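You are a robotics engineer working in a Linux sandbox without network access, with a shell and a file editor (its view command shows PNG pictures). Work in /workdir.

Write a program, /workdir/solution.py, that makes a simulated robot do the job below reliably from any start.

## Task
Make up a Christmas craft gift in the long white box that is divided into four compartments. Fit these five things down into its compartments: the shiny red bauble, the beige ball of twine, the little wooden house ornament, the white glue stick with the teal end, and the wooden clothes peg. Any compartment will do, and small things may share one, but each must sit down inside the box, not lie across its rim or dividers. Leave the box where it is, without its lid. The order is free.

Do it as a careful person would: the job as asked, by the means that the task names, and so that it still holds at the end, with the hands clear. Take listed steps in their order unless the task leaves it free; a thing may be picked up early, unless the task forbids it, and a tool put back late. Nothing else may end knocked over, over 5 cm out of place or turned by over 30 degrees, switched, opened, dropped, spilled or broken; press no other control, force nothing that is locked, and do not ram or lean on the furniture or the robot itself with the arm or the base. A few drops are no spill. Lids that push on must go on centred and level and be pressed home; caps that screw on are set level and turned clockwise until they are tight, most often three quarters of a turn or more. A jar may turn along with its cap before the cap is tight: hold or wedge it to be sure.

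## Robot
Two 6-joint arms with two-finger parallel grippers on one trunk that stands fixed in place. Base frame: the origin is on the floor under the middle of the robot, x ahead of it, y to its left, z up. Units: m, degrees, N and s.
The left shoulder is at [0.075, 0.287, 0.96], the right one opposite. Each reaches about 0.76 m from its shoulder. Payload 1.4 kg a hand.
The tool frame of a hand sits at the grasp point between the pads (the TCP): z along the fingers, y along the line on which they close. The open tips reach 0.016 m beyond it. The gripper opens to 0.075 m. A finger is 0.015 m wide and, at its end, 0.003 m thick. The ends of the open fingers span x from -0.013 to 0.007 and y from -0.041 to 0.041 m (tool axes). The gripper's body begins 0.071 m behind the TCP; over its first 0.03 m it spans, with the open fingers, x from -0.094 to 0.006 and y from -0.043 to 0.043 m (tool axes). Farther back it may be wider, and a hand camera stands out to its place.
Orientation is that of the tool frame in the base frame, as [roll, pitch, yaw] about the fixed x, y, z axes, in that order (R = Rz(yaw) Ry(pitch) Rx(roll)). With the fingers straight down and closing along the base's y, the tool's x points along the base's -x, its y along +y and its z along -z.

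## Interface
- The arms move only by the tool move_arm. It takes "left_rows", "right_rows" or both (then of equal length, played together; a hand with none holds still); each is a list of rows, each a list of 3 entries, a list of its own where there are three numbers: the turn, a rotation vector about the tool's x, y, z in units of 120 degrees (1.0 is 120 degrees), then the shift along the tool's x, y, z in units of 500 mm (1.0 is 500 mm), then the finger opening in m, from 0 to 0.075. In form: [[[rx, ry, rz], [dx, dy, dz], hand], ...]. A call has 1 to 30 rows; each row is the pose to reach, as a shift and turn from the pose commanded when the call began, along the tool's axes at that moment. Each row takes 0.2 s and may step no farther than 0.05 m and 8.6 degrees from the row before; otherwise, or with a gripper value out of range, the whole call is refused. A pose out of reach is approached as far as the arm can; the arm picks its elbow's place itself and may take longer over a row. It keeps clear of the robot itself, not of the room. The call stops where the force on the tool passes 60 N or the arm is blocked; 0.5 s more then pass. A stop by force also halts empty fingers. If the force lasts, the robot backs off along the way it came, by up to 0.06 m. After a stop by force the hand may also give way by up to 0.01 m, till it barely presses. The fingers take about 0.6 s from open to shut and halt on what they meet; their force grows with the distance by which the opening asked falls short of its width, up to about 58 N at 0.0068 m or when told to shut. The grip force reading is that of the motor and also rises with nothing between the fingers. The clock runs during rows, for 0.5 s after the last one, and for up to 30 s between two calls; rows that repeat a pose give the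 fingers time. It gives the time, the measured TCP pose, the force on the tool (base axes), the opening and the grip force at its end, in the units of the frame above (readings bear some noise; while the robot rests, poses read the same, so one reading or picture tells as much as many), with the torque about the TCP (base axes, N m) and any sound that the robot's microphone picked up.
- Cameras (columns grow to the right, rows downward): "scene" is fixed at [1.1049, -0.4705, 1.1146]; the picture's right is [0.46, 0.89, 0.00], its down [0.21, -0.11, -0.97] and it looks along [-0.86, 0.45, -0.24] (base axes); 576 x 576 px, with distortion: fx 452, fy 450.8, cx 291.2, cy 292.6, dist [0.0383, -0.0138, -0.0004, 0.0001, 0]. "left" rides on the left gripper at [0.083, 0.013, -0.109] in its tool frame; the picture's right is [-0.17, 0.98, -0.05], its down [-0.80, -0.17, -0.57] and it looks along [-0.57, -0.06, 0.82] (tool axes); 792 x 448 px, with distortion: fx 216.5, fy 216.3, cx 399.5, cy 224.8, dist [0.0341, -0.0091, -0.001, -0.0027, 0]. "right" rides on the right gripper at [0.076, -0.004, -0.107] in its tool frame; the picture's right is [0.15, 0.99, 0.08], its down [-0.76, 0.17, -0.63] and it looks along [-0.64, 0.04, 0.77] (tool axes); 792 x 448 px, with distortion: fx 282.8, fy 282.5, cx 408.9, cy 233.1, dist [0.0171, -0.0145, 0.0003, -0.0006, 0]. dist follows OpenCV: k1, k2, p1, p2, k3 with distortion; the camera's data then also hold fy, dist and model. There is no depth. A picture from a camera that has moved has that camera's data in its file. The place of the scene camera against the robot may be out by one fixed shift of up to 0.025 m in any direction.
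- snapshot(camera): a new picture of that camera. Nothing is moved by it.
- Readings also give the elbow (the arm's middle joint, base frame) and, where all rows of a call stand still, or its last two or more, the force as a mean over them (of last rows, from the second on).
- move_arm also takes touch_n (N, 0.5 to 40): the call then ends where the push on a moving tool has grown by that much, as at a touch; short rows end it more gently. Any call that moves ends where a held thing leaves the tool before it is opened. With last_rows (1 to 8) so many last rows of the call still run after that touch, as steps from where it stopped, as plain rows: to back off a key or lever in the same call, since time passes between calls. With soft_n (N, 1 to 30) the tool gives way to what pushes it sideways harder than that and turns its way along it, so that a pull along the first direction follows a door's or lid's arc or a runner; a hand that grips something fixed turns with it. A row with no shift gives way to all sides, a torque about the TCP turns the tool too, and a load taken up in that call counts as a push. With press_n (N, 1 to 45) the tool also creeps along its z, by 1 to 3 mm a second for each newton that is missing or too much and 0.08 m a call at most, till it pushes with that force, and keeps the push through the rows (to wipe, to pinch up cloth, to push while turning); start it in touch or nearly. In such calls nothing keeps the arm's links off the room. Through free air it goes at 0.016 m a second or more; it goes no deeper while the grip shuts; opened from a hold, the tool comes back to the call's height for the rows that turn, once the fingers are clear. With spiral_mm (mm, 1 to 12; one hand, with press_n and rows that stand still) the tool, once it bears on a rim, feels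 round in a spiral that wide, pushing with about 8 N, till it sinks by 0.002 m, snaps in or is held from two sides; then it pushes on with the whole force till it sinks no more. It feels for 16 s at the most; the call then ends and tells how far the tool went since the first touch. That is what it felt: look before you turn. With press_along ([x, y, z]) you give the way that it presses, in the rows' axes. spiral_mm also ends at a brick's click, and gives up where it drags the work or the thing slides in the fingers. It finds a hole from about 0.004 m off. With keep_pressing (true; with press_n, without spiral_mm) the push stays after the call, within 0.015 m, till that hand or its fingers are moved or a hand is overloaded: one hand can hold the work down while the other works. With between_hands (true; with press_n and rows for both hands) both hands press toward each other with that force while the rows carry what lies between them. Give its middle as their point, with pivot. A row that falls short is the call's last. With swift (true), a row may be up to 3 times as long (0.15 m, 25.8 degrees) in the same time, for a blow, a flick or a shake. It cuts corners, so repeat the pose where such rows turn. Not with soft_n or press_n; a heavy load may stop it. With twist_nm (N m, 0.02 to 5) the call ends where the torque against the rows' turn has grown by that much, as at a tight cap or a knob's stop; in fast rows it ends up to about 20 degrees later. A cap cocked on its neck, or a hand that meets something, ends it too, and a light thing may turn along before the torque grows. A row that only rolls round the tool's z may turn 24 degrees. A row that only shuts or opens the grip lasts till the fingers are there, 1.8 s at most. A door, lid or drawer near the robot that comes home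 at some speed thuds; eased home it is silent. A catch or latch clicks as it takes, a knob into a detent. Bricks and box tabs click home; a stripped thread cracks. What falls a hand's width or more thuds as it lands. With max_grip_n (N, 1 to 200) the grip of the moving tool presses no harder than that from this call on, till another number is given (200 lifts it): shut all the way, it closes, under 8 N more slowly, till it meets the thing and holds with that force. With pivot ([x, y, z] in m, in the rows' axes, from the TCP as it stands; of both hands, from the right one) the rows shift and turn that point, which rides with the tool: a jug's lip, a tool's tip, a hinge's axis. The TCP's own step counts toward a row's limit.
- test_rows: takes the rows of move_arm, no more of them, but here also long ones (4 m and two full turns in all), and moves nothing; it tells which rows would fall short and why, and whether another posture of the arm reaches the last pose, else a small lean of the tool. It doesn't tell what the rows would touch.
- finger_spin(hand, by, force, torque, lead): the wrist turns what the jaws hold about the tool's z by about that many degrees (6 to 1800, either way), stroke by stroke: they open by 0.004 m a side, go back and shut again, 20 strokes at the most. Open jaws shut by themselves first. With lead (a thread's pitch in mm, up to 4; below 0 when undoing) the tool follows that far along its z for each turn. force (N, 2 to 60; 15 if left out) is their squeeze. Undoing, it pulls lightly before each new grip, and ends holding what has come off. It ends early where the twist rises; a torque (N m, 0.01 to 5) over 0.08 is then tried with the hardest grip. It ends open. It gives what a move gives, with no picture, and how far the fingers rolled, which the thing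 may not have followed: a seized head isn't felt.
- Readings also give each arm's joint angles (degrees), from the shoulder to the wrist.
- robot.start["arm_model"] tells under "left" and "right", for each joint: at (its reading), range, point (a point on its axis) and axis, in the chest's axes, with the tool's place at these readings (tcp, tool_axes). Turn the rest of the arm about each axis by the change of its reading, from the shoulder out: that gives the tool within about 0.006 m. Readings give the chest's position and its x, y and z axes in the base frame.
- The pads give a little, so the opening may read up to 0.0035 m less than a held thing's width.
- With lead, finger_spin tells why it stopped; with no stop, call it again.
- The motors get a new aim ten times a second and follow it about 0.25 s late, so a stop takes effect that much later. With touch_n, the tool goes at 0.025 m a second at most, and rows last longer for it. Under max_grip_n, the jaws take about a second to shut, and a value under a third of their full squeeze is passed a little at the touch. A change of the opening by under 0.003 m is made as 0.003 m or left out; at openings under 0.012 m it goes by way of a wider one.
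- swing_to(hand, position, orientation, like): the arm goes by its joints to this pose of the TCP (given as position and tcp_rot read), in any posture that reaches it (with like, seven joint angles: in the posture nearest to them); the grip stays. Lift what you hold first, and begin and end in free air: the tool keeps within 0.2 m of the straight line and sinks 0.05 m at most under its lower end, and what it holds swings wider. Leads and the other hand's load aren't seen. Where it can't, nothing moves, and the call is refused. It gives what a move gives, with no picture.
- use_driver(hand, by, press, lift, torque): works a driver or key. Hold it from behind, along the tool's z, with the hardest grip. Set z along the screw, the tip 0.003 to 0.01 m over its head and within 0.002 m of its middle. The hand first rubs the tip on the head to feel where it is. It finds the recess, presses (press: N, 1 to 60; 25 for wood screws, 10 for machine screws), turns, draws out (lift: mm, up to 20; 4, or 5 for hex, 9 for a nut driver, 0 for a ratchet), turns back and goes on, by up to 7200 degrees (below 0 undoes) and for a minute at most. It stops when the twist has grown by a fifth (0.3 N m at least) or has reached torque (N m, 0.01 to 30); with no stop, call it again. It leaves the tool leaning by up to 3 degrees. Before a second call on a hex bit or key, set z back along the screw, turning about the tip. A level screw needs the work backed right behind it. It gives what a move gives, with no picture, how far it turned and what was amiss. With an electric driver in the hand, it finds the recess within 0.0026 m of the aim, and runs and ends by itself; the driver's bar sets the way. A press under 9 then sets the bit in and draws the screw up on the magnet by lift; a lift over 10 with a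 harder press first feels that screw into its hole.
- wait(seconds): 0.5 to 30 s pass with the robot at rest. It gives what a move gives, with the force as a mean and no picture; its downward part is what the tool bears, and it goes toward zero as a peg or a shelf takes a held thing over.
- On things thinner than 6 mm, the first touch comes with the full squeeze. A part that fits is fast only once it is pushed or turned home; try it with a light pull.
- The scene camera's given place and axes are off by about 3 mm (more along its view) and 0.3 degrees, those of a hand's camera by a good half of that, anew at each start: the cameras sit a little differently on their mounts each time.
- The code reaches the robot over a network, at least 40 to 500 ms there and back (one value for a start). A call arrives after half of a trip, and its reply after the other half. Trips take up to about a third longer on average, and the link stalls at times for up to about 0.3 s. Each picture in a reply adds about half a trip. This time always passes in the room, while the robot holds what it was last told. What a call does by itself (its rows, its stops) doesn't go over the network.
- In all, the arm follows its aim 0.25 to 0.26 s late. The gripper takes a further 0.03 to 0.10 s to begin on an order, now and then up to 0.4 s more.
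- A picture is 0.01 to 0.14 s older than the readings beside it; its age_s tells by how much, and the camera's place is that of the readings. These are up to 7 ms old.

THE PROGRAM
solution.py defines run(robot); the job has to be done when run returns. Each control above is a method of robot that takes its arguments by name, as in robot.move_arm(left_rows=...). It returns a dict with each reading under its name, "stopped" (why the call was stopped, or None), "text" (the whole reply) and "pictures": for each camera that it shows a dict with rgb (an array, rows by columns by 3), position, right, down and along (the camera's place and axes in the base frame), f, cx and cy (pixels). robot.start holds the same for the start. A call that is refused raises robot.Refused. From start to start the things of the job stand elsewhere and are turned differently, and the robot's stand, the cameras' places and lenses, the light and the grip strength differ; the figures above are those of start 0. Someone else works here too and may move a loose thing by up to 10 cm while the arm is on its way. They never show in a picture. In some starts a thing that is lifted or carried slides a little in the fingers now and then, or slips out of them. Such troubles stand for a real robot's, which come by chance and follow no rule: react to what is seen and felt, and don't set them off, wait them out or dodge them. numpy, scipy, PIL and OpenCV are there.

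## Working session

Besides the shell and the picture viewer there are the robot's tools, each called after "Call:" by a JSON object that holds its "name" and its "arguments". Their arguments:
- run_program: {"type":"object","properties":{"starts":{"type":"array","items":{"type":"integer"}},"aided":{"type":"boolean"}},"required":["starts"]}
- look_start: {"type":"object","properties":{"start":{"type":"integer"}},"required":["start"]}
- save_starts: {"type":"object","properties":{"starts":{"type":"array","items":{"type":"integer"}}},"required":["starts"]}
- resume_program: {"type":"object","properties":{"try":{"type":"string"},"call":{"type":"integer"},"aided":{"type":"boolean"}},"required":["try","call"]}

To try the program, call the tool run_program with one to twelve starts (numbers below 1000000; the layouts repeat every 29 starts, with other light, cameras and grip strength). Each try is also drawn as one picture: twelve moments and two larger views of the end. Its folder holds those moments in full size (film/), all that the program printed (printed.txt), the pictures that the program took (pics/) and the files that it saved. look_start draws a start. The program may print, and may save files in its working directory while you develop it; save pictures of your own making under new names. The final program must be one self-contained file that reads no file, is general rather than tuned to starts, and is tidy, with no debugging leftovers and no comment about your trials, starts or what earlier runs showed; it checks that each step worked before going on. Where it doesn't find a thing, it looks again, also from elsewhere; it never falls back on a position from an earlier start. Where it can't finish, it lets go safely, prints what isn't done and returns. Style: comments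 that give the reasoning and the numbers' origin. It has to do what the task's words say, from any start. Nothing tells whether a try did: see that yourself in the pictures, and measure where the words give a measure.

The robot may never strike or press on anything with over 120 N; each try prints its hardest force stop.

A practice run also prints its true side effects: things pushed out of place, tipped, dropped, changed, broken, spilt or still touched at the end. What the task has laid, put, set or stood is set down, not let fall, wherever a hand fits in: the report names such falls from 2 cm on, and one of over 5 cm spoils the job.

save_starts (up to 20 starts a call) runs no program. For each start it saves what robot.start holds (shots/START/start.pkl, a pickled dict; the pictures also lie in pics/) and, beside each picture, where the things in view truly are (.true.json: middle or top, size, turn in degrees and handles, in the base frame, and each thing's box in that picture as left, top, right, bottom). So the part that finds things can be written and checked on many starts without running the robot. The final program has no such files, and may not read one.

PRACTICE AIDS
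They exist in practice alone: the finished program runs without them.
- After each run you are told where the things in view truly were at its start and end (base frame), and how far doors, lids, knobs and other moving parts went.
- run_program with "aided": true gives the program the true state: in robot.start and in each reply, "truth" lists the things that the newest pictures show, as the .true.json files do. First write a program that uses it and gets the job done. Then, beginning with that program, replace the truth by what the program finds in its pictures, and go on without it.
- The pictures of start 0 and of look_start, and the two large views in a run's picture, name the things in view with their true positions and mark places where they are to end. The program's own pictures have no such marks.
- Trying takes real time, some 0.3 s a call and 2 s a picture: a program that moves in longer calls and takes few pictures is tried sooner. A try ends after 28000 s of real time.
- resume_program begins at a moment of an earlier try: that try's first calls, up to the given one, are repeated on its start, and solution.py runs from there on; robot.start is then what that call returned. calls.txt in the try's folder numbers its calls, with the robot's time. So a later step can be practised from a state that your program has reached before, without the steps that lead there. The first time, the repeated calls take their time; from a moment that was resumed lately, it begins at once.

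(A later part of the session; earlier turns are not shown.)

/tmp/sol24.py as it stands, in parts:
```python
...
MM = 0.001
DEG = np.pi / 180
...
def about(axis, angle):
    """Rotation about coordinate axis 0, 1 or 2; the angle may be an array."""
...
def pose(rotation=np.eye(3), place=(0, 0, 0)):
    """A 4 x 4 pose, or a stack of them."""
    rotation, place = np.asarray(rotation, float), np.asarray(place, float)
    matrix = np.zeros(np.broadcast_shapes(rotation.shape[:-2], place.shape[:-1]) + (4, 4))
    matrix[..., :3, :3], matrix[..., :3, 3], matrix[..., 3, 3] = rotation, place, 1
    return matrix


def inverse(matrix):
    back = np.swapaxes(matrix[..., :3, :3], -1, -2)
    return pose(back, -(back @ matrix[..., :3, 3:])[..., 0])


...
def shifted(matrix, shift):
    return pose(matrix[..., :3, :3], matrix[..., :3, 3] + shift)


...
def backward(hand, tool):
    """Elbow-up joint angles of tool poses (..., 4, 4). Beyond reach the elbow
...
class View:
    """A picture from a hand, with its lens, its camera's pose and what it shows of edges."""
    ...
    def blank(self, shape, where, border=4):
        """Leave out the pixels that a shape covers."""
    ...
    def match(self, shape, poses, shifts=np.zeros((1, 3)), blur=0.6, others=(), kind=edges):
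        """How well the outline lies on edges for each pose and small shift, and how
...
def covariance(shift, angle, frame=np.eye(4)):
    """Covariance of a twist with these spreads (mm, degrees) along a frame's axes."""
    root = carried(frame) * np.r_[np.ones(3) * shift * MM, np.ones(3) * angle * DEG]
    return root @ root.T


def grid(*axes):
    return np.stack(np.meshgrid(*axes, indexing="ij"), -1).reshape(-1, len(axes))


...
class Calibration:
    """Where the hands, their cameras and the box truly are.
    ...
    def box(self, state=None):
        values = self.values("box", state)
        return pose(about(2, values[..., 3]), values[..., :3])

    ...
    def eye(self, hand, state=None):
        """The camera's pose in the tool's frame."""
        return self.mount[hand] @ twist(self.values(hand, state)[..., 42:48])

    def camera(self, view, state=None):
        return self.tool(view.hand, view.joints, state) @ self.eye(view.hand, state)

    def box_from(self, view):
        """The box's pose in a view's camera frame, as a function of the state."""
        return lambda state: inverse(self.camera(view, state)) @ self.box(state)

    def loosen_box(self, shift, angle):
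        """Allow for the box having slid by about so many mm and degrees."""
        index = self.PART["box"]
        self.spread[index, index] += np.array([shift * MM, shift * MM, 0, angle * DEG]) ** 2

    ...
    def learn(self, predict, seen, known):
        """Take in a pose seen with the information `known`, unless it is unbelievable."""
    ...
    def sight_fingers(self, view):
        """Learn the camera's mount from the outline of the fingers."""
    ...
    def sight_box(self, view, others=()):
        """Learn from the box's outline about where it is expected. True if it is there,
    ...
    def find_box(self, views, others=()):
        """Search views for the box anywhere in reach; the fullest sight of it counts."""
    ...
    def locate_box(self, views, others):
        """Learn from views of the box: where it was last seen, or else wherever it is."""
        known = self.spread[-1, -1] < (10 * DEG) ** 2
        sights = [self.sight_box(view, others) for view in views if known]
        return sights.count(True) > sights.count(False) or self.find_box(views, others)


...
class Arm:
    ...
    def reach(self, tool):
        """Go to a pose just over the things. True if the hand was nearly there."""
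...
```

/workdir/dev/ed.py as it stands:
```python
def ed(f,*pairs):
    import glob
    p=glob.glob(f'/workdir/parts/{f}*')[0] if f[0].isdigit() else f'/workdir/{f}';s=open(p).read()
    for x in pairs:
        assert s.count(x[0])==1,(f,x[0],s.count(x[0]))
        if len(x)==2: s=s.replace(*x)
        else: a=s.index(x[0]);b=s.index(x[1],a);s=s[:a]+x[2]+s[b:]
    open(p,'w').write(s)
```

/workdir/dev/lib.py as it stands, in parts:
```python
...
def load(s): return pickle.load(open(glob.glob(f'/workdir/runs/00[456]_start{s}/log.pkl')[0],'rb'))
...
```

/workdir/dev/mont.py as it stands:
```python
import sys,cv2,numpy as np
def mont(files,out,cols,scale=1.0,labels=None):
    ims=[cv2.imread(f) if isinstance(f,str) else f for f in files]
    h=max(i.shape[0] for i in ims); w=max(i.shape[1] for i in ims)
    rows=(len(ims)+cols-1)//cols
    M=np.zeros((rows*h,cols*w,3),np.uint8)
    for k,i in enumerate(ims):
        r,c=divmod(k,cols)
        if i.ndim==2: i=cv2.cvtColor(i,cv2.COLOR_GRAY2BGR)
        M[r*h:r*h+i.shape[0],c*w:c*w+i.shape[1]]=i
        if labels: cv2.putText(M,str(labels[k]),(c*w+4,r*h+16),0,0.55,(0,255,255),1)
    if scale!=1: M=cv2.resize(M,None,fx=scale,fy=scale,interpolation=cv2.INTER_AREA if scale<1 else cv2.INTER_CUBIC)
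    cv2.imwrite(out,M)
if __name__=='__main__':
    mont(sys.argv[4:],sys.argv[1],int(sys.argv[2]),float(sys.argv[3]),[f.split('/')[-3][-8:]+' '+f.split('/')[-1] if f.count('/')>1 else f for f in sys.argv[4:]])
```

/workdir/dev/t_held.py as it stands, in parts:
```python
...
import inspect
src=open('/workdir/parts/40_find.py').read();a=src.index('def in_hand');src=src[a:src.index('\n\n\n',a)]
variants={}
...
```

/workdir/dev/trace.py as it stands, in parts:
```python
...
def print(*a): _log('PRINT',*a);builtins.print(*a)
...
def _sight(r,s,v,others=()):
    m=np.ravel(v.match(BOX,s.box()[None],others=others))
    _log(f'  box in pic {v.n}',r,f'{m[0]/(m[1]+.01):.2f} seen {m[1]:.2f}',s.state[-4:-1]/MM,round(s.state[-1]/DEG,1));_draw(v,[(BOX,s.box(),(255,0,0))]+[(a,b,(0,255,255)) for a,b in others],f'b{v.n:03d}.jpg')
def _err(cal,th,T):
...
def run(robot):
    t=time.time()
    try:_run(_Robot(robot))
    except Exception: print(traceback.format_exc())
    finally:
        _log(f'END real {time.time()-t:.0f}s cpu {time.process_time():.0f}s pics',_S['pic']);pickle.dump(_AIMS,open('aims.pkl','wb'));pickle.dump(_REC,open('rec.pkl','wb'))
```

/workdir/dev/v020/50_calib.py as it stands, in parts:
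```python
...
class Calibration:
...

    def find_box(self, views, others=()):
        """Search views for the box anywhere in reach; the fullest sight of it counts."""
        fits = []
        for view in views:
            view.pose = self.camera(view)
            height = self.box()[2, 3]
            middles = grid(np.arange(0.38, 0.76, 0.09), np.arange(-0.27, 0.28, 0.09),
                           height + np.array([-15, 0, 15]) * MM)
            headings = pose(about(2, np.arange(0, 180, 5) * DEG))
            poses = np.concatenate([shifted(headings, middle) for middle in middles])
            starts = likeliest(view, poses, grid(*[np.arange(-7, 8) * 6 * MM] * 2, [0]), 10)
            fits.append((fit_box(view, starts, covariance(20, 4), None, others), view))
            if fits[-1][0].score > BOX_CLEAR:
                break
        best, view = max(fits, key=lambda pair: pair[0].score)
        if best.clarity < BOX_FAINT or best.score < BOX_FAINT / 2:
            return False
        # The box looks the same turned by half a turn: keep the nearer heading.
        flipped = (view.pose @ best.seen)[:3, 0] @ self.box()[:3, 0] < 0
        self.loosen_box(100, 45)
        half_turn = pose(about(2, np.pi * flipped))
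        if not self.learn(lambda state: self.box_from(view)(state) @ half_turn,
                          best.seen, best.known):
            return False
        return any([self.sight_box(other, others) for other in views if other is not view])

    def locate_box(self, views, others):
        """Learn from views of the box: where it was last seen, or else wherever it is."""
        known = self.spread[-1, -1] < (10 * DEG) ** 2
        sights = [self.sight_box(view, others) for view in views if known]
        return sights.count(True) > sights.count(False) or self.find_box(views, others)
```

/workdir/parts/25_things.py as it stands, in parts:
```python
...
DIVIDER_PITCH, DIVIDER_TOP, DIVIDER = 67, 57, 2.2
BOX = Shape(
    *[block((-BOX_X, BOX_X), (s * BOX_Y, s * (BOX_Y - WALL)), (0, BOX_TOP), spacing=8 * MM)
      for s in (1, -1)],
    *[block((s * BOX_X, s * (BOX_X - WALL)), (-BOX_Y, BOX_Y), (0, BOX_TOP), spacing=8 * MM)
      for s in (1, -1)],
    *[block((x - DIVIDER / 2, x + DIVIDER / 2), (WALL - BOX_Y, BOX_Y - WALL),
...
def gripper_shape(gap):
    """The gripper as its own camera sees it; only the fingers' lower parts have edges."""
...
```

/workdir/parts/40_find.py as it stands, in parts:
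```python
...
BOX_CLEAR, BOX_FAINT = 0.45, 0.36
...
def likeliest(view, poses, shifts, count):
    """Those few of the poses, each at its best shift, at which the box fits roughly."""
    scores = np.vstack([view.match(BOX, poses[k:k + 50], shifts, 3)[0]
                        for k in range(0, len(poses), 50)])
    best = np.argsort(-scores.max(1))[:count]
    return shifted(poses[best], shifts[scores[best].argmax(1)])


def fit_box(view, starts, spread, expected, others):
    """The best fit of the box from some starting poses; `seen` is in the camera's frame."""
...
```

```bash
cd /workdir; cat parts/40_find.py; python dev/mont.py /tmp/m.png 2 0.55 runs/027_start124/b008.jpg runs/027_start124/b004.jpg runs/027_start124/b002.jpg runs/027_start124/b017.jpg
```

```text
# ------------------------------------------------------------ finding things

EYESHOT = 0.62  # farther off, a thing is a smudge
CELL = 42 * MM  # a square this small looks the same all over; it is searched in 3 mm steps
TWINE_FOOT = Shape(block((-45, 45), (-45, 45), (-35, -22)))  # its lowest 8 mm, from its middle


def resting_spread(where, height=0.3, lean=0.1):
    """Covariance for a thing that may slide and turn on a level top."""
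    return covariance(np.array([6, 6, height]), np.array([lean, lean, 8]),
                      pose(where[:3, :3].T))


def peg_face():
    """Points on the peg's face, in rows across it, and their pattern: two light legs on a
    duller ground, with the dark slit, notch and spring and the shaded fork between them."""
    x, y, z = grid(np.arange(-31, 32, 2), np.arange(-6, 7) * 1.4, [4]).T
    half = np.interp(x, [-36, -6, -2, 2, 7, 11, 15], [5.2, 1, 2.5, 0.7, 0.7, 2.5, 0.7])
    slit = ramp(half - y, -1.2, 1.2) - ramp(-half - y, -1.2, 1.2)
    wood = ramp(np.interp(x, [-36, 36], [6.6, 5.5]) - abs(y), -1.2, 1.2)
    return np.c_[x, y, z], wood - slit * np.interp(x, [-36, -10], [1.3, 2])


def peg_back():
    """The same for the back of a leg, a plain light bar; some rows run over its ends."""
    row = np.arange(-6, 7) * 1.4
    ends = [grid(np.linspace(-3, 3, 5), [6], end + row)[:, ::-1] for end in (-36, 36)]
    x, y, z = np.vstack([grid(np.arange(-30, 31, 3), [6], row), *ends]).T
    return np.c_[x, y, z], ramp(5 - abs(z), -1.2, 1.2) * ramp(36 - abs(x), -3, 3)


def shows_back(thing, poses):
    return thing is PEG and poses[0, 2, 1] > 0.7


def match_peg(view, poses, shifts, others):
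    """Like View.match, but by the pattern on top: wood on wood has too faint an outline."""
    back = shows_back(PEG, poses)
    points, pattern = peg_back() if back else peg_face()
    # What the table's grain correlates with, what a peg does, and the grey levels that
    # count for nothing: streaks of grain come much nearer to the plain back than to the face.
    grain, peg, faint = (0.5, 0.85, 4) if back else (0.25, 0.75, 0)
    pattern = np.float32(pattern).reshape(-1, 13, 1)
    points = apply(inverse(view.pose) @ poses, points * MM).reshape(-1, 3)
    index = view.slid(points, shifts).reshape(len(poses), *pattern.shape[:2], -1)
    shown = view.usable.ravel()[index] * view.unhidden(points, others).reshape(-1, *pattern.shape)
    # Each row is taken against its own mean, so that a shadow may fall across the peg.
    count = np.float32(shown.sum(2, keepdims=True) + 1e-3)
    a, b = (shown * (values - (values * shown).sum(2, keepdims=True) / count)
            for values in (view.colour("warmth")[index], pattern))
    power = (a * a + faint ** 2 * shown).sum((1, 2)) * (b * b).sum((1, 2))
    correlation = (a * b).sum((1, 2)) / np.sqrt(power + 1)
    # Less than half of the pattern, or one seen edge on, tells nothing.
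    square = unit((view.pose - poses)[:, :3, 3])[:, 2:]
    seen = ramp(shown.mean((1, 2)), 0.4, 0.8) * ramp(square, 0.15, 0.5)
    return np.maximum(correlation - grain, 0) / (peg - grain) * seen, seen


def colour_agreement(views, thing, poses, shifts, others=()):
    """0 to 1, by that colour of the thing which the views bear out least."""
    shares = []
    for colour, inside in thing.colours.items():
        if colour == "wood" or not shows_back(thing, poses):
            right, shown = sum(view.tint(colour, inside, poses, shifts, others) for view in views)
            shares.append((right + 0.1) / (shown + 0.2))
    return ramp(np.min(shares, 0), 0.05, 0.7)


# A wooden colour and an outline also turn up in clutter. What tells these two things is a
# small mark, the twine's dark core and the house's loop: its kind of line, blur and usual score.
MARKS = {TWINE: (View.edges, 0.8, 0.55), HOUSE: (View.threads, 1.5, 0.18)}


def mark_agreement(view, thing, where, shifts, others):
    """1 if the thing's mark shows, 0.3 if it ought to and does not, about 0.7 if it is hidden."""
    kind, blur, usual = MARKS[thing]
    score, seen = view.match(Shape(thing.shape.parts[-1]), where[None], shifts, blur,
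                             [*others, (thing.body, where)], kind)
    return np.interp((score.max() / usual + 0.1) / (seen.mean() + 0.15), (0.1, 1), (0.3, 1))


def wire_agreement(view, where):
    """1 if the spring's wire shows on the back of a peg, 0.5 if not. It crosses 12 to 19 mm
    from the middle and is 10 to 30 % bluer than the wood, whose hue is even."""
    along = np.arange(-25, 26)
    pixels = view.project(apply(where, grid(along, [6], (-2, 0, 2)) * MM))
    red, _, blue = np.log(sample(view.rgb, pixels.reshape(-1, 3, 2)).mean(1).T + 4)
    hue = blue - red
    bump = (hue[5:-5] - np.maximum(hue[:-10], hue[10:]))[abs(along[5:-5]) > 8].max()
    return np.interp(bump - 3 * np.median(abs(hue - np.median(hue))), (0.02, 0.08), (0.5, 1))


def likeness(views, thing, where, others=()):
    """How well the views bear out a thing at a pose (about 1 for a good sight). Both
    form and colours have to agree. Each view may be out by 2 mm, which is how well
    the cameras' places are known."""
    shifts = grid(*[np.arange(-2, 3) * MM] * 2, [0])
    total = seen = 0.0
    for view in views:
        colours = colour_agreement([view], thing, where[None], shifts, others)
        if thing is PEG:
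            form, share = match_peg(view, where[None], shifts, others)
            colours = (1 + colours) / 2  # its pattern tells more than its tiny spring does
        else:
            form, share = view.match(thing.body, where[None], shifts, 0.8, others)
            form /= thing.outline
        if thing in MARKS:
            form *= mark_agreement(view, thing, where, shifts, others)
        elif shows_back(thing, where[None]):  # any light strip would pass for it otherwise
            form *= wire_agreement(view, where)
        near = ramp(norm((where - view.pose)[:3, 3]), EYESHOT, 0.7 * EYESHOT)
        total += near * (form * colours).max()
        seen += near * share.mean()
    # A mere glimpse must not count for as much as a full sight.
    count = min(len(views), 5)
    return total / (max(seen, 0.3 * count, 0.5) + 0.1 * count)


def refined(views, thing, where, others):
    """The pose, near a rough one, at which a resting thing fits the views best."""
    if thing is TWINE:  # the shadow round its foot would pass for a larger, nearer ball
        others = [*others, (TWINE_FOOT, pose(place=where[:3, 3]))]
    if thing is not PEG:
        return fit(views, thing.body, where, resting_spread(where, 1.5), (2, 1.5, 1, 1),
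                   others=others)[0]
    for step in 1.5, 0.5:
        poses = pose(about(2, np.arange(-3, 4) * 2 * step * DEG) @ where[:3, :3], where[:3, 3])
        shifts = grid(*[np.arange(-3, 4) * step * MM] * 2, [0])
        score = sum(match_peg(view, poses, shifts, others)[0]
                    / norm((where - view.pose)[:3, 3]) ** 2 for view in views)
        k, j = np.unravel_index(score.argmax(), score.shape)
        where = shifted(poses[k], shifts[j])
    return where


def cells(low, high):
    """The middles of the squares that cover the room between two corners on the table."""
    count = np.ceil((high - low) / CELL)
    return grid(*[(a + b) / 2 + (np.arange(n) - (n - 1) / 2) * CELL
                  for a, b, n in zip(low, high, count)], [0])


def resting(rest, place, box, level):
    """A way of lying, moved to a place: on the table, or `level` mm high within the box."""
    inside = slot_at(apply(inverse(box), place[None])[0]) is not None
    return shifted(rest, (*place[:2], box[2, 3] + inside * level * MM))


def in_wall(balls, poses, box):
    """Which poses round one place put balls well into a wall. Nothing can lie there,
    though the box's straight edges fit many an outline."""
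    spots = inverse(box) @ poses
    return box_room(balls_at(spots, balls), slot_at(spots[0, :3, 3])) < -7 * MM


def search(views, thing, middles, rests, box, level, others):
    """Rough poses at which a thing may lie in some cells, best first."""
    offsets = (np.arange(14) - 6.5) * CELL / 14
    shifts = grid(offsets, offsets, [0])
    peaks = []
    for middle in middles:
        poses = resting(rests, middle, box, level)
        spots = poses[0, :3, 3] + shifts[::13]
        near = [view for view in views if norm(spots - view.pose[:3, 3]).max() < EYESHOT
                and view.has_in_sight(apply(inverse(view.pose), spots), others).any()]
        agreement = colour_agreement(near, thing, poses, shifts) if near else np.zeros(1)
        if agreement.max() < 0.3:
            continue
        edges, seen = np.sum([view.match(thing.body, poses, shifts, 1.3) for view in near], 0)
        score = agreement * edges / (seen + 0.25 * min(len(views), 5))
        for _ in range(2):
            k, j = np.unravel_index(score.argmax(), score.shape)
            peaks.append((score[k, j], resting(rests[k], middle + shifts[j], box, level)))
            # The runner-up has to differ: an outline may fit both ways round.
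            alike = np.einsum("nij,ij->n", poses[:, :3, :3], poses[k, :3, :3]) > 2
            score[np.ix_(alike, norm(shifts - shifts[j]) < 15 * MM)] = -1
    peaks.sort(key=lambda peak: -peak[0])
    peaks = [where for _, where in peaks if not in_wall(thing.bulk, where[None], box)][:40]
    return sorted(peaks, key=lambda where: -likeness(views, thing, where, others))[:8]


def loop_match(view, poses, blur, others=()):
    """How well the bauble's cap and its loop of thread show, for poses round one middle.
    What is hidden counts for nothing, what ought to show and does not against."""
    shifts = np.vstack([np.zeros(3), 1.5 * MM * CORE])
    others = [*others, (BAUBLE.body, poses[0])]
    cap, loop = map(Shape, BAUBLE.shape.parts[1:])
    thread, thread_seen = view.match(loop, poses, shifts, blur, others, View.threads)
    edges, cap_seen = view.match(cap, poses, shifts, blur / 2, others)
    brass, shown = view.tint("wood", (3 * CORE + (30, 0, 0)) * MM, poses, shifts, others)
    # Edge on, both sides of the loop would score on one and the same line.
    square = ramp(abs(unit((inverse(poses) @ view.pose)[:, :3, 3])[:, 2:]), -0.25, 0.35)
    return (blur * (thread * square + 0.35 * edges * brass / (shown + 0.1))
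            - 0.1 * thread_seen - 0.05 * cap_seen).max(1)


def with_loop(views, where, box, others, before):
    """The bauble's pose, turned so that its loop lies where the views show it. In doubt it
    points the way it did before, and lies low: at a dip of 22 degrees it is on the ground."""
    views = [view.without_edges(BOX, box) for view in views]  # they look like threads
    heading, dip, roll = DEG * grid(np.arange(0, 360, 8), np.arange(-82, 23, 8), (0, 45, 90, 135)).T
    turns = about(2, heading) @ about(1, dip) @ about(0, roll)
    for blur in 4, 3, 2, 1.5, 1.5:
        poses = pose(turns, where[:3, 3])
        score = np.concatenate([sum(loop_match(view, some, blur, others) for view in views)
                                for some in np.split(poses, len(poses) // 60)])
        score -= len(views) * (0.06 * ramp(turns[:, 2, 0], 0.25, 0.7)
                               + in_wall(BAUBLE.loop, poses, box))
        if before is not None and norm((before - where)[:3, 3]) < 20 * MM:
            score += 0.1 * ramp(turns[:, :, 0] @ before[:3, 0], 0.8, 1)
        best = turns[np.argsort(-score)[:24]]
        tries = np.linspace(0, 2 * blur * DEG, 480)[:, None] * RANDOM.normal(0, (3, 1, 1), (480, 3))
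        turns = np.tile(best, (20, 1, 1)) @ turn(tries)
    return pose(best[0], where[:3, 3])


def in_hand(view, thing, grasp, fingers):
    """A held thing's pose in the tool's frame, in which the view has to be given. Between
    the pads it can slide, and turn about y. Its depth shows only by its size, which
    for all but the two balls cannot be told from a turn."""
    ray = unit((grasp - view.pose)[:3, 3] * (1, 0, 1))
    axes = np.array([np.cross((0, 1, 0), ray), (0, 1, 0), ray])
    angles = np.arange(-30, 31, 5) * DEG
    depths = np.arange(-8, 13, 4) if thing in (TWINE, BAUBLE) else [0]
    shifts = grid(np.arange(-15, 16, 1.5), (-1.5, 0, 1.5), depths) @ axes * MM
    poses = pose(about(1, angles) @ grasp[:3, :3], grasp[:3, 3])
    edges, seen = view.match(thing.body, poses, shifts, 1.5, fingers)
    # Of equal fits, the one nearest to the last known grasp counts.
    score = edges / (seen + 0.1) * (1 - 0.3 * abs(angles)[:, None] - 10 * norm(shifts))
    k, j = np.unravel_index(score.argmax(), score.shape)
    spread = covariance((4, 1, 2), (2, 6, 2), pose((axes @ grasp[:3, :3]).T))
    fits = [fit([view], thing.body, start, spread, expected=grasp, others=fingers)[0]
            for start in (grasp, shifted(poses[k], shifts[j]))]
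    edges, seen = view.match(thing.body, np.array(fits), blur=0.8, others=fingers)
    score = np.ravel(edges / (seen + 0.1)) / thing.outline
    found = fits[score.argmax()] if score.max() > 0.4 else grasp
    if thing is BAUBLE:  # only its loop shows how it is turned
        angles = np.arange(-50, 51, 2) * DEG
        poses = pose(about(1, angles) @ grasp[:3, :3], found[:3, 3])
        score = loop_match(view, poses, 3, fingers) - 0.1 * ramp(abs(angles), 0, 15 * DEG)
        return poses[score.argmax()]
    return found


# The outline of the true box scores 0.45 to 0.6 of what is in sight, false ones under 0.35.
BOX_CLEAR, BOX_FAINT = 0.45, 0.36
BoxFit = namedtuple("BoxFit", "score clarity seen known")


def likeliest(view, poses, shifts, count):
    """Those few of the poses, each at its best shift, at which the box fits roughly."""
    scores = np.vstack([view.match(BOX, poses[k:k + 50], shifts, 3)[0]
                        for k in range(0, len(poses), 50)])
    best = np.argsort(-scores.max(1))[:count]
    return shifted(poses[best], shifts[scores[best].argmax(1)])


def fit_box(view, starts, spread, expected, others):
    """The best fit of the box from some starting poses; `seen` is in the camera's frame."""
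    fits = []
    for start in starts:
        where, known = fit([view], BOX, start, spread, (6, 4, 4, 3, 3, 2, 2, 1.5, 1, 1, 1),
                           expected, others)
        score, share = np.ravel(view.match(BOX, where[None], others=others))
        fits.append(BoxFit(score, score / (share + 0.01), inverse(view.pose) @ where, known))
    return max(fits, key=lambda found: found.score)
```

View /tmp/m.png

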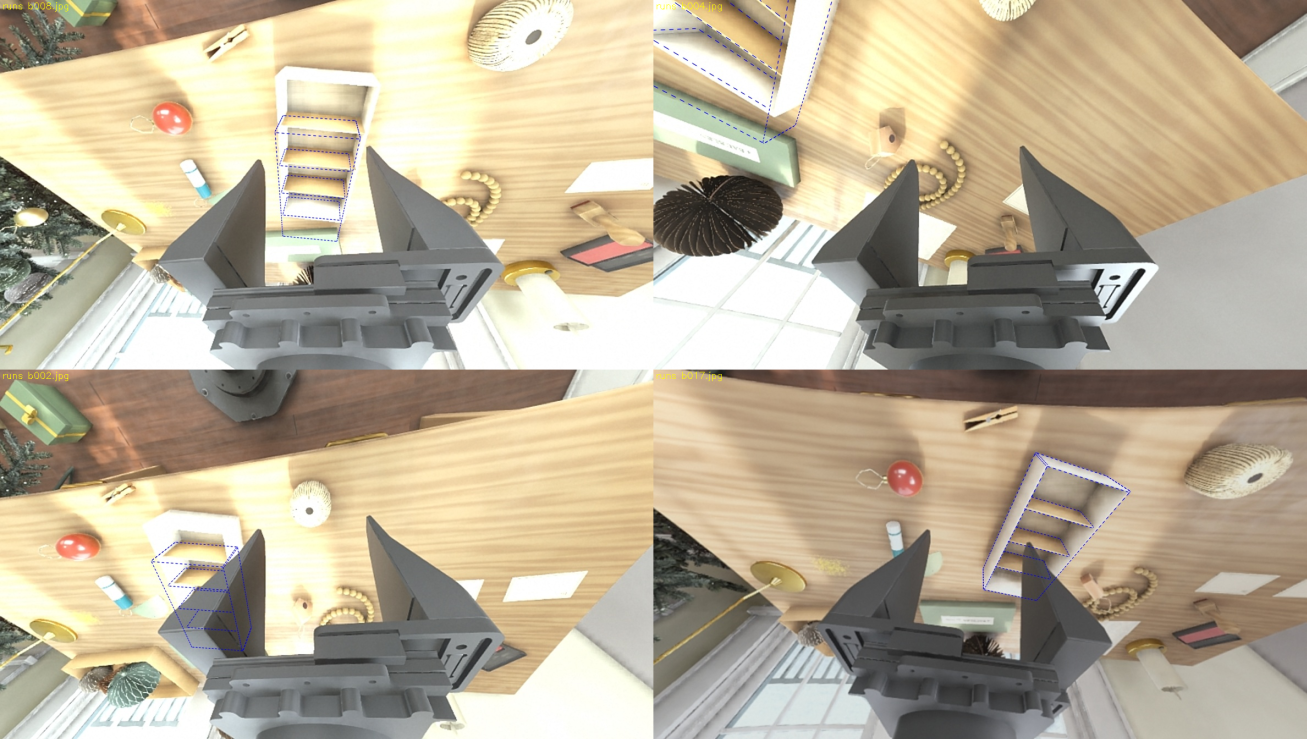

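```bash
cd /workdir/dev; cat lib.py; ls ../runs/*/rec.pkl | wc -l; cat > fb1.py <<'E'
from lib import *
import time
def first_views(run_):
    rec=pickle.load(open(f'/workdir/runs/{run_}/rec.pkl','rb'));cal=Calibration(rec[0]);last=rec[0];vs=[]
    for n,r in enumerate(rec[1:40],1):
        if 'left_position' in r: last=r;continue
        (h,p),=r['pictures'].items()
        v=View(p,h,last[h+'_finger_gap']);v.joints=backward(h,v.pose@inverse(cal.mount[h]));v.n=n
        cal.sight_fingers(v);v.pose=cal.eye(h);v.blank(gripper_shape(v.gap),pose());vs.append(v)
        if len(vs)==8:break
    return cal,vs
if __name__=='__main__':
    cal,vs=first_views(sys.argv[1])
    for view in vs:
        t=time.time()
        view.pose=cal.camera(view)
        middles = grid(np.arange(0.38, 0.76, 0.09), np.arange(-0.27, 0.28, 0.09), .76 + np.array([-15, 0, 15]) * MM)
        headings = pose(about(2, np.arange(0, 180, 5) * DEG))
        poses = np.concatenate([shifted(headings, middle) for middle in middles])
        starts = likeliest(view, poses, grid(*[np.arange(-7, 8) * 6 * MM] * 2, [0]), 10)
        print(view.n,time.time()-t)
        for s in starts:
            f=fit_box(view,s[None],covariance(20,4),None,());W=view.pose@f.seen
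            print('  ',(s[:3,3]/MM).round(),round(np.arctan2(s[1,0],s[0,0])/DEG),'->',(W[:3,3]/MM).round(),Rotation.from_matrix(W[:3,:3]).as_euler('xyz',degrees=True).round(),round(f.score,2),round(f.clarity,2))
E
python fb1.py 027_start124
```

```text
import os; os.environ["OMP_NUM_THREADS"]=os.environ["OPENBLAS_NUM_THREADS"]="1"
import sys,glob,pickle,time,os
sys.path.insert(0,'/workdir/dev')
for _f in sorted(glob.glob('/workdir/parts/*.py')): exec(compile(open(_f).read(),_f,'exec'))
from mont import mont
np.set_printoptions(precision=2,suppress=True,linewidth=200)
cv2.setNumThreads(1)
LONG={'box':'divided bauble box','twine':'ball of twine','house':'wooden house ornament','bauble':'boxed bauble','glue':'glue stick','peg':'clothes peg'}
def load(s): return pickle.load(open(glob.glob(f'/workdir/runs/00[456]_start{s}/log.pkl')[0],'rb'))
def readp(r,h): return pose(Rotation.from_euler('xyz',r[h+'_tcp_rot'],degrees=True).as_matrix(),r[h+'_position'])
def boxpose(t): return pose(about(2,t['yaw']*DEG),t['centre'][:2]+[(t['foot_top_z'][0]+t['centre'][2]-0.033)/2])
def draw(view,items,scale=1,crop=None,mask=False):
    im=view.rgb[...,::-1].copy()
    if mask: im[view.usable==0]//=2
    o=np.zeros(2)
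    if crop is not None:
        c,r=crop; o=np.round(np.array(c)-r); im=cv2.warpAffine(im,np.float32([[1,0,-o[0]],[0,1,-o[1]]]),(2*r,2*r))
    im=cv2.resize(im,None,fx=scale,fy=scale,interpolation=cv2.INTER_CUBIC)
    for sh,T,col in items:
        _,P,px,st=view.outline(sh,T[None])
        for p,s,z in zip(px,st,P[:,2]):
            if z<0.02: continue
            a=((p-s*.25-o+.5)*scale-.5)*16; b=((p+s*.25-o+.5)*scale-.5)*16
            if abs(a).max()<1e6: cv2.line(im,tuple(int(x) for x in a),tuple(int(x) for x in b),col,1,cv2.LINE_AA,4)
    return im
def cview(s,i,d,_c={}):
    if not _c:_c['c']=pickle.load(open('/workdir/dev/cams.pkl','rb'));_c['b']=pickle.load(open('/workdir/dev/boxfit.pkl','rb'))
    v=View(d['log'][i]['pic']);v.pose=_c['c'][s][i];v.usable=_c['b'][s][i][4].copy();return v
def tru(d,i,n):
    for j in list(range(i,-1,-1)):
        for t in d['log'][j]['truth']:
            if t['name']==LONG[n]: return t
    return d['truth'][LONG[n]]
TH=dict(bauble=BAUBLE,twine=TWINE,glue=GLUE,house=HOUSE,peg=PEG)
def tpose2(t,n,z):
    T=pose(about(2,(t['yaw']+dict(glue=90,house=-30).get(n,0))*DEG),t['centre'][:2]+[z])
    return T@pose(place=(dict(bauble=-0.023,house=-0.002).get(n,0),0,0))@TH[n].rests[0][0]
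87
2 5.800134181976318
   [536.  54. 760.] 165 -> [534.  63. 770.] [ -3.   3. 167.] 0.27 0.46
   [542.  42. 745.] 165 -> [534.  63. 770.] [ -3.   3. 167.] 0.27 0.46
   [524.  72. 775.] 165 -> [533.  63. 771.] [ -3.   3. 167.] 0.27 0.46
   [530.  60. 760.] 170 -> [534.  63. 771.] [ -3.   3. 167.] 0.27 0.46
   [470.  72. 760.] 165 -> [472.  73. 763.] [ -3.   2. 165.] 0.22 0.28
   [476.  60. 745.] 165 -> [472.  73. 763.] [ -3.   1. 165.] 0.21 0.27
   [536.  36. 745.] 160 -> [534.  63. 770.] [ -3.   3. 167.] 0.27 0.46
   [542.  48. 745.] 170 -> [534.  63. 770.] [ -3.   3. 167.] 0.27 0.46
   [530.  48. 760.] 160 -> [534.  63. 770.] [ -3.   3. 167.] 0.27 0.46
   [524.  72. 775.] 170 -> [533.  63. 771.] [ -3.   3. 167.] 0.27 0.46
4 5.8288962841033936
   [776.  -6. 745.] 170 -> [787. -14. 737.] [ -1.   2. 170.] 0.11 0.12
   [752.   6. 760.] 170 -> [747.  15. 766.] [ -2.  -0. 169.] 0.09 0.12
   [752.   0. 760.] 165 -> [748.   6. 765.] [ -1.   0. 166.] 0.09 0.12
   [776.  30. 745.] 175 -> [769.  37. 752.] [ -1.   0. 174.] 0.07 0.07
   [734.  12. 775.] 165 -> [719.  28. 787.] [ -2.  -1. 166.] 0.09 0.13
   [704. 240. 775.] 105 -> [711. 241. 775.] [ -0.  -0. 106.] 0.1 0.12
   [770. -12. 745.] 165 -> [771. -10. 748.] [  0.   2. 167.] 0.09 0.11
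   [782.  54. 775.] 95 -> [794.  52. 772.] [-4. -2. 94.] 0.12 0.14
   [734.  18. 775.] 170 -> [720.  31. 785.] [ -1.  -2. 168.] 0.1 0.14
   [770. -12. 745.] 0 -> [776. -13. 742.] [ 2. -2.  0.] 0.06 0.08
6 5.966170310974121
   [560.  36. 760.] 165 -> [557.  41. 763.] [ -2.  -2. 164.] 0.22 0.28
   [620.  18. 760.] 165 -> [615.  28. 768.] [ -2.  -1. 163.] 0.18 0.19
   [596.  24. 760.] 170 -> [602.  37. 772.] [ -2.   4. 169.] 0.34 0.36
   [596.  36. 775.] 165 -> [602.  38. 773.] [ -2.   4. 169.] 0.34 0.36
   [470.  60. 760.] 165 -> [471.  68. 766.] [ -3.   3. 168.] 0.2 0.43
   [620.  12. 760.] 160 -> [614.  24. 764.] [ -2.  -3. 160.] 0.15 0.16
   [668.  18. 775.] 165 -> [667.  24. 777.] [ -4.   1. 166.] 0.19 0.22
   [620.   6. 745.] 165 -> [619.  -2. 743.] [  4.  -2. 163.] 0.19 0.19
   [560.  24. 745.] 165 -> [554.  44. 765.] [ -2.  -2. 164.] 0.21 0.27
   [668.  12. 775.] 160 -> [666.  27. 780.] [ -4.   1. 165.] 0.18 0.21
8 6.194155693054199
   [590.  30. 775.] 170 -> [596.  28. 785.] [ -2.   5. 168.] 0.33 0.33
   [620.  24. 775.] 170 -> [606.  24. 786.] [  1.  -2. 168.] 0.17 0.17
   [530.  42. 745.] 170 -> [529.  43. 759.] [ -3.  -1. 169.] 0.25 0.24
   [620.  18. 775.] 165 -> [614.  20. 781.] [  0.  -0. 166.] 0.17 0.16
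   [524.  42. 775.] 165 -> [528.  43. 783.] [ -1.   3. 168.] 0.5 0.5
   [632.  18. 760.] 165 -> [631.  21. 764.] [  4.   2. 167.] 0.15 0.15
   [566.  36. 760.] 170 -> [568.  39. 760.] [ -5.  -1. 171.] 0.2 0.2
   [632.  24. 760.] 170 -> [632.  25. 764.] [  2.   2. 168.] 0.17 0.17
   [470.  54. 745.] 170 -> [468.  55. 753.] [ -3.  -1. 169.] 0.18 0.17
   [464.  54. 775.] 165 -> [466.  53. 770.] [ -1.   3. 167.] 0.31 0.3
11 6.169214487075806
   [494.  54. 775.] 165 -> [501.  57. 775.] [ -0.   1. 170.] 0.38 0.42
   [500.  60. 775.] 170 -> [501.  58. 775.] [ -0.   1. 170.] 0.38 0.42
   [506.  78. 760.] 165 -> [505.  67. 769.] [ -1.   2. 167.] 0.32 0.35
   [566.  48. 775.] 170 -> [566.  44. 777.] [ -0.   1. 169.] 0.28 0.34
   [506.  78. 760.] 170 -> [501.  58. 775.] [ -0.   1. 170.] 0.38 0.42
   [566.  42. 775.] 170 -> [566.  44. 777.] [ -0.   1. 169.] 0.28 0.33
   [578.  66. 760.] 170 -> [566.  44. 777.] [ -0.   1. 169.] 0.28 0.33
   [566.  48. 775.] 165 -> [566.  44. 777.] [ -0.   1. 169.] 0.28 0.33
   [572.  60. 760.] 165 -> [566.  44. 777.] [ -0.   1. 169.] 0.28 0.33
   [566.  42. 775.] 165 -> [566.  44. 777.] [ -0.   1. 169.] 0.28 0.34
13 5.998718500137329
   [ 782. -144.  760.] 95 -> [ 799. -138.  752.] [-4. -1. 97.] 0.18 0.18
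   [ 764. -144.  775.] 95 -> [ 767. -140.  772.] [ 2. -2. 98.] 0.18 0.18
   [ 770. -210.  775.] 100 -> [ 770. -209.  771.] [-4. -1. 98.] 0.14 0.16
   [752. -78. 775.] 95 -> [762. -75. 769.] [-2. -1. 97.] 0.14 0.19
   [ 782. -144.  760.] 100 -> [ 799. -138.  752.] [-4. -1. 97.] 0.17 0.17
   [ 782. -132.  760.] 100 -> [ 770. -140.  769.] [-1. -1. 98.] 0.15 0.15
   [776. -72. 760.] 95 -> [780. -72. 759.] [-3. -1. 98.] 0.14 0.19
   [ 782. -276.  775.] 100 -> [ 760. -279.  787.] [ 4. -0. 99.] 0.11 0.14
   [ 776. -276.  775.] 95 -> [ 767. -276.  777.] [ 3. -2. 97.] 0.13 0.16
   [ 752. -150.  745.] 20 -> [ 747. -155.  748.] [ 3.  2. 17.] 0.1 0.1
15 5.967166423797607
   [572.  48. 760.] 170 -> [568.  33. 769.] [  1.   1. 170.] 0.19 0.29
   [638.  36. 760.] 170 -> [634.  19. 772.] [  1.   1. 170.] 0.22 0.24
   [572.  42. 760.] 170 -> [568.  33. 769.] [  1.   1. 170.] 0.19 0.29
   [578.  66. 745.] 170 -> [573.  50. 759.] [ -1.   2. 168.] 0.17 0.25
   [566.  48. 760.] 165 -> [569.  43. 763.] [ -1.   2. 166.] 0.17 0.25
   [632.  30. 760.] 165 -> [632.  20. 771.] [  1.   2. 169.] 0.19 0.21
   [566.  24. 775.] 170 -> [568.  33. 769.] [  1.   1. 170.] 0.19 0.29
   [650.  42. 760.] 175 -> [644.  32. 764.] [  0.  -1. 174.] 0.16 0.16
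   [632.  12. 775.] 170 -> [634.  19. 772.] [  1.   1. 170.] 0.22 0.24
   [584.  42. 760.] 175 -> [579.  39. 764.] [  0.  -4. 175.] 0.13 0.21
17 5.823595762252808
   [506.  60. 775.] 170 -> [511.  58. 774.] [ -0.   0. 170.] 0.41 0.46
   [512.  66. 760.] 170 -> [511.  58. 774.] [ -0.   0. 170.] 0.41 0.46
   [506.  54. 775.] 165 -> [511.  58. 774.] [ -0.   0. 170.] 0.41 0.46
   [512.  72. 745.] 170 -> [515.  64. 750.] [  2.   6. 168.] 0.21 0.24
   [518.  60. 760.] 170 -> [511.  58. 774.] [ -0.   0. 170.] 0.41 0.46
   [518.  66. 745.] 170 -> [511.  58. 774.] [ -0.   0. 170.] 0.41 0.46
   [506.  60. 760.] 165 -> [511.  58. 774.] [ -0.   0. 170.] 0.41 0.46
   [512.  66. 745.] 165 -> [511.  58. 774.] [ -0.   0. 170.] 0.41 0.46
   [506.  42. 775.] 165 -> [511.  58. 774.] [ -0.   0. 170.] 0.41 0.46
   [506.  54. 775.] 175 -> [511.  58. 774.] [ -0.   0. 170.] 0.41 0.46
```

```bash
cd /workdir/dev; python - <<'E'
from ed import ed
ed('50',('    def find_box(self, views, others=()):','    def locate_box(','''    def find_box(self, views, others=()):
        """Search views for the box anywhere in reach. The fullest sight of it that another
        view bears out counts; a false one must leave no trace in the arms' flaws."""
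        fits = []
        for view in views:
            view.pose = self.camera(view)
            found = search_box(view, self.box()[2, 3], others)
            if found.clarity > BOX_FAINT and found.score > BOX_FAINT / 2:
                fits.append((found, view))
            if found.score > BOX_CLEAR:
                break
        for found, view in sorted(fits, key=lambda pair: -pair[0].score):
            before = self.state, self.spread.copy()
            if self.place_box(view, found):
                sights = [self.sight_box(other, others) for other in views if other is not view]
                if any(sights):
                    return True
            self.state, self.spread = before
        return False

    def place_box(self, view, found):
        """Take in a find of the box. What the arm's flaws cannot explain, the box has moved."""
        # It looks the same turned by half a turn: keep the nearer heading.
        flipped = (self.camera(view) @ found.seen)[:3, 0] @ self.box()[:3, 0] < 0
        half_turn = pose(about(2, np.pi * flipped))
        sighting = lambda state: self.box_from(view)(state) @ half_turn, found.seen, found.known
        if self.learn(*sighting):
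            return True
        self.loosen_box(100, 45)
        return self.learn(*sighting)

'''))
open('/workdir/parts/40_find.py','a').write('''

def search_box(view, height, others):
    """The best fit of the box anywhere in reach, on a top of about this height."""
    middles = grid(np.arange(0.38, 0.76, 0.09), np.arange(-0.27, 0.28, 0.09),
                   height + np.array([-15, 0, 15]) * MM)
    headings = pose(about(2, np.arange(0, 180, 5) * DEG))
    poses = np.concatenate([shifted(headings, middle) for middle in middles])
    starts = likeliest(view, poses, grid(*[np.arange(-7, 8) * 6 * MM] * 2, [0]), 10)
    where = view.pose @ fit_box(view, starts, covariance(20, 4), None, others).seen
    # Much of the outline fits as well one compartment farther along, so try those places too.
    starts = where @ pose(place=grid((-1, 0, 1), [0], [0]) * DIVIDER_PITCH * MM)
    return fit_box(view, starts, covariance(20, 4), None, others)
''')
E
cat > fb2.py <<'E'
from fb1 import *
import re
runs=sorted(glob.glob('/workdir/runs/*/rec.pkl'))[::-1];seen=set();todo=[]
for p in runs:
    r=p.split('/')[-2];s=r.split('start')[1]
    if s not in seen: seen.add(s);todo.append(r)
for r in todo[int(sys.argv[1])::2]:
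    try: cal,vs=first_views(r)
    except Exception as e: print(r,'skip',repr(e));continue
    if len(vs)<8 or [v.hand[0] for v in vs]!=list('llllrrrr'): print(r,'skip');continue
    out=[]
    for batch in vs[3::-1],vs[:3:-1]:
        t=time.time();ok=cal.locate_box(batch,[])
        out+=[ok,f'{time.time()-t:.0f}s',(cal.state[-4:-1]/MM).round()]
    cl=[]
    for v in vs:
        v.pose=cal.camera(v);m=np.ravel(v.match(BOX,cal.box()[None]));cl.append(f'{m[0]/(m[1]+.01):.2f}' if m[1]>.2 else ' -- ')
    print(r,*out,*cl,flush=True)
E
(python fb2.py 0 > /tmp/fb0.txt 2>&1 & python fb2.py 1 > /tmp/fb1.txt 2>&1; wait); cat /tmp/fb0.txt /tmp/fb1.txt
```

```text
027_start129 True 14s [612. -65. 761.] True 0s [620. -66. 760.] 0.50 0.42 0.31 0.49 0.52 0.44 0.44 0.50
027_start127 True 13s [606. -39. 763.] True 0s [600. -43. 761.] 0.41 0.41 0.48 0.47 0.57 0.44 0.52 0.53
027_start125 True 6s [505. -52. 766.] True 0s [507. -50. 766.] 0.48  --  0.45 0.54 0.54 0.47 0.47 0.57
026_start98 True 12s [607. -39. 760.] True 0s [601. -43. 759.] 0.50 0.46 0.52 0.51 0.63 0.39 0.54 0.57
026_start96 True 7s [508. -52. 766.] True 0s [511. -50. 766.] 0.50  --  0.43 0.56 0.53 0.46 0.46 0.51
026_start92 True 6s [448. -89. 768.] True 1s [470. -80. 767.] 0.49  --  0.40 0.48 0.49  --  0.49 0.48
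025_start123 True 14s [606. -35. 767.] True 1s [613. -29. 767.] 0.52 0.40 0.43 0.48 0.52 0.42 0.44 0.51
025_start115 True 7s [554.  25. 768.] True 0s [551.  27. 769.] 0.54 0.42 0.45 0.52 0.55  --  0.47 0.56
025_start113 True 8s [547.  49. 772.] True 1s [548.  50. 775.] 0.46 0.37 0.37 0.48 0.57  --  0.45 0.57
024_start111 True 13s [603.  97. 765.] True 1s [608. 102. 766.] 0.42 0.44 0.44 0.48 0.58  --  0.49 0.61
024_start109 True 7s [470. -96. 768.] True 1s [488. -86. 768.] 0.52  --  0.48 0.44 0.50 0.42 0.45 0.48
024_start107 True 13s [546.  18. 774.] True 0s [555.  21. 775.] 0.57 0.40 0.39 0.51 0.53  --  0.52 0.49
021_start105 True 25s [572. -54. 770.] True 1s [572. -52. 771.] 0.52  --  0.48 0.52 0.55 0.47 0.53 0.51
021_start103 True 7s [440.  56. 760.] True 0s [443.  59. 760.] 0.43  --  0.42 0.47 0.47  --  0.54 0.50
021_start101 True 7s [536. -62. 758.] True 1s [531. -63. 760.] 0.46  --  0.46 0.51 0.45 0.39 0.45 0.42
020_start90 True 7s [515. 117. 772.] True 0s [520. 120. 773.] 0.50 0.50 0.46 0.51 0.48  --  0.46 0.50
020_start87 True 6s [454.  26. 769.] True 1s [457.  28. 771.] 0.55  --  0.54 0.51 0.45  --  0.44 0.48
019_start93 True 13s [656. -30. 758.] True 1s [650. -38. 761.] 0.48 0.41 0.33 0.37  --  0.49 0.49 0.43
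019_start76 True 7s [574. -52. 769.] True 0s [572. -52. 771.] 0.54  --  0.52 0.56 0.55 0.46 0.54 0.52
019_start71 True 24s [614. -66. 761.] True 0s [621. -67. 761.] 0.46  --  0.39 0.47 0.53 0.45 0.43 0.51
018_start65 True 28s [605. -35. 769.] True 1s [612. -29. 769.] 0.49 0.40 0.37 0.45 0.46 0.44 0.45 0.50
018_start62 True 7s [468.   4. 760.] True 0s [462.   2. 762.] 0.51  --  0.45 0.48 0.51  --  0.46 0.50
018_start42 True 25s [616. -62. 761.] True 0s [620. -65. 762.] 0.37  --  0.45 0.50 0.56 0.45 0.45 0.50
016_start27 True 13s [541. -40. 767.] True 0s [548. -35. 766.] 0.52 0.43 0.53 0.50 0.59 0.46 0.50 0.56
016_start24 True 13s [601.  96. 765.] True 1s [607. 102. 767.] 0.50 0.47 0.41 0.52 0.58  --  0.52 0.60
016_start17 True 13s [607. -41. 768.] True 0s [601. -42. 769.] 0.47  --  0.52 0.49 0.50 0.43 0.52 0.53
015_start21 True 26s [578.  -5. 766.] True 1s [574.  -5. 768.] 0.42 0.37 0.38 0.41 0.55  --  0.48 0.46
015_start19 True 25s [571. -75. 764.] True 1s [564. -83. 763.] 0.44  --  0.41 0.49 0.50 0.40 0.44 0.48
014_start9 skip
014_start5 skip
014_start14 skip
014_start12 skip
012_start7 skip
012_start4 skip
012_start18 skip
012_start11 skip
011_start1 skip
027_start128 True 26s [ 550. -138.  768.] True 0s [ 555. -135.  770.] 0.47  --  0.47 0.54 0.50 0.49 0.48 0.57
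027_start126 True 6s [506. -37. 767.] True 0s [506. -35. 769.] 0.46  --  0.48 0.50 0.52  --  0.45 0.52
027_start124 True 6s [496.  46. 775.] True 1s [507.  52. 775.] 0.46 0.40 0.49 0.41 0.42  --  0.42 0.46
026_start97 True 6s [508. -37. 767.] True 0s [508. -36. 768.] 0.51  --  0.48 0.52 0.55  --  0.49 0.58
026_start95 True 7s [497.  44. 775.] True 1s [507.  51. 776.] 0.47  --  0.44 0.41 0.46  --  0.48 0.43
026_start89 True 6s [532. -52. 763.] True 0s [537. -46. 764.] 0.49  --  0.47 0.49 0.51 0.44 0.45 0.52
025_start122 True 26s [656. -30. 762.] True 1s [650. -39. 764.] 0.54  --  0.50 0.46  --  0.46 0.48 0.42
025_start114 True 14s [542. -41. 767.] True 0s [549. -36. 766.] 0.49  --  0.51 0.47 0.58 0.47 0.51 0.57
025_start112 True 8s [598.  51. 761.] True 0s [602.  58. 760.] 0.57 0.40 0.43 0.52 0.48  --  0.53 0.53
024_start110 True 8s [598. -24. 774.] True 0s [596. -24. 774.] 0.50  --  0.47 0.47 0.56 0.44 0.42 0.46
024_start108 True 14s [579.  -5. 764.] True 1s [574.  -7. 767.] 0.50 0.44 0.48 0.47 0.51 0.36 0.43 0.43
024_start106 True 26s [573. -74. 761.] True 1s [565. -82. 762.] 0.48  --  0.40 0.52 0.48 0.39 0.43 0.49
021_start104 True 13s [609. -38. 767.] True 0s [601. -41. 767.] 0.48 0.46 0.47 0.44 0.53 0.46 0.57 0.55
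021_start102 True 24s [572. -53. 761.] True 0s [571. -56. 763.] 0.37  --  0.34 0.42 0.48 0.41 0.43 0.46
021_start100 True 24s [615. -61. 763.] True 0s [620. -64. 762.] 0.42  --  0.38 0.49 0.55 0.46 0.47 0.54
020_start88 True 7s [463. 123. 769.] True 1s [457. 115. 770.] 0.51  --  0.45 0.50 0.49  --   --  0.51
019_start94 True 13s [606. -36. 765.] True 1s [614. -30. 767.] 0.53 0.45 0.44 0.49 0.45 0.45 0.39 0.47
019_start83 True 8s [600.  51. 762.] True 0s [602.  57. 761.] 0.55 0.41 0.43 0.50 0.50  --  0.49 0.51
019_start73 True 14s [575. -59. 762.] True 0s [573. -59. 764.] 0.48  --  0.51 0.52 0.53 0.41 0.45 0.57
018_start67 True 6s [506. -53. 765.] True 0s [509. -50. 765.] 0.53  --  0.47 0.58 0.50 0.44 0.43 0.55
018_start64 True 7s [655. -29. 760.] True 1s [650. -37. 761.] 0.58 0.48 0.54 0.56  --  0.44 0.46 0.50
018_start54 True 6s [598.  50. 761.] True 0s [602.  57. 760.] 0.59 0.45 0.46 0.52 0.47  --  0.49 0.53
016_start28 True 7s [552.  25. 766.] True 0s [550.  27. 767.] 0.50 0.50 0.46 0.54 0.58 0.46 0.45 0.59
016_start26 True 8s [548.  50. 773.] True 1s [547.  50. 775.] 0.47 0.50 0.46 0.49 0.55  --  0.45 0.52
016_start23 True 8s [599. -23. 773.] True 0s [596. -24. 774.] 0.50  --  0.49 0.50 0.59 0.28 0.41 0.47
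015_start22 True 7s [472. -97. 767.] True 1s [489. -85. 767.] 0.57  --  0.54 0.49 0.48  --  0.46 0.46
015_start20 True 7s [547.  18. 776.] True 0s [556.  20. 777.] 0.54  --  0.51 0.53 0.50  --  0.47 0.47
015_start16 True 7s [439.  55. 761.] True 0s [442.  58. 761.] 0.46  --  0.44 0.50 0.50  --  0.52 0.51
014_start8 skip
014_start25 skip
014_start13 skip
014_start10 skip
012_start6 skip
012_start3 skip
012_start15 skip
011_start2 skip
008_start0 skip
```

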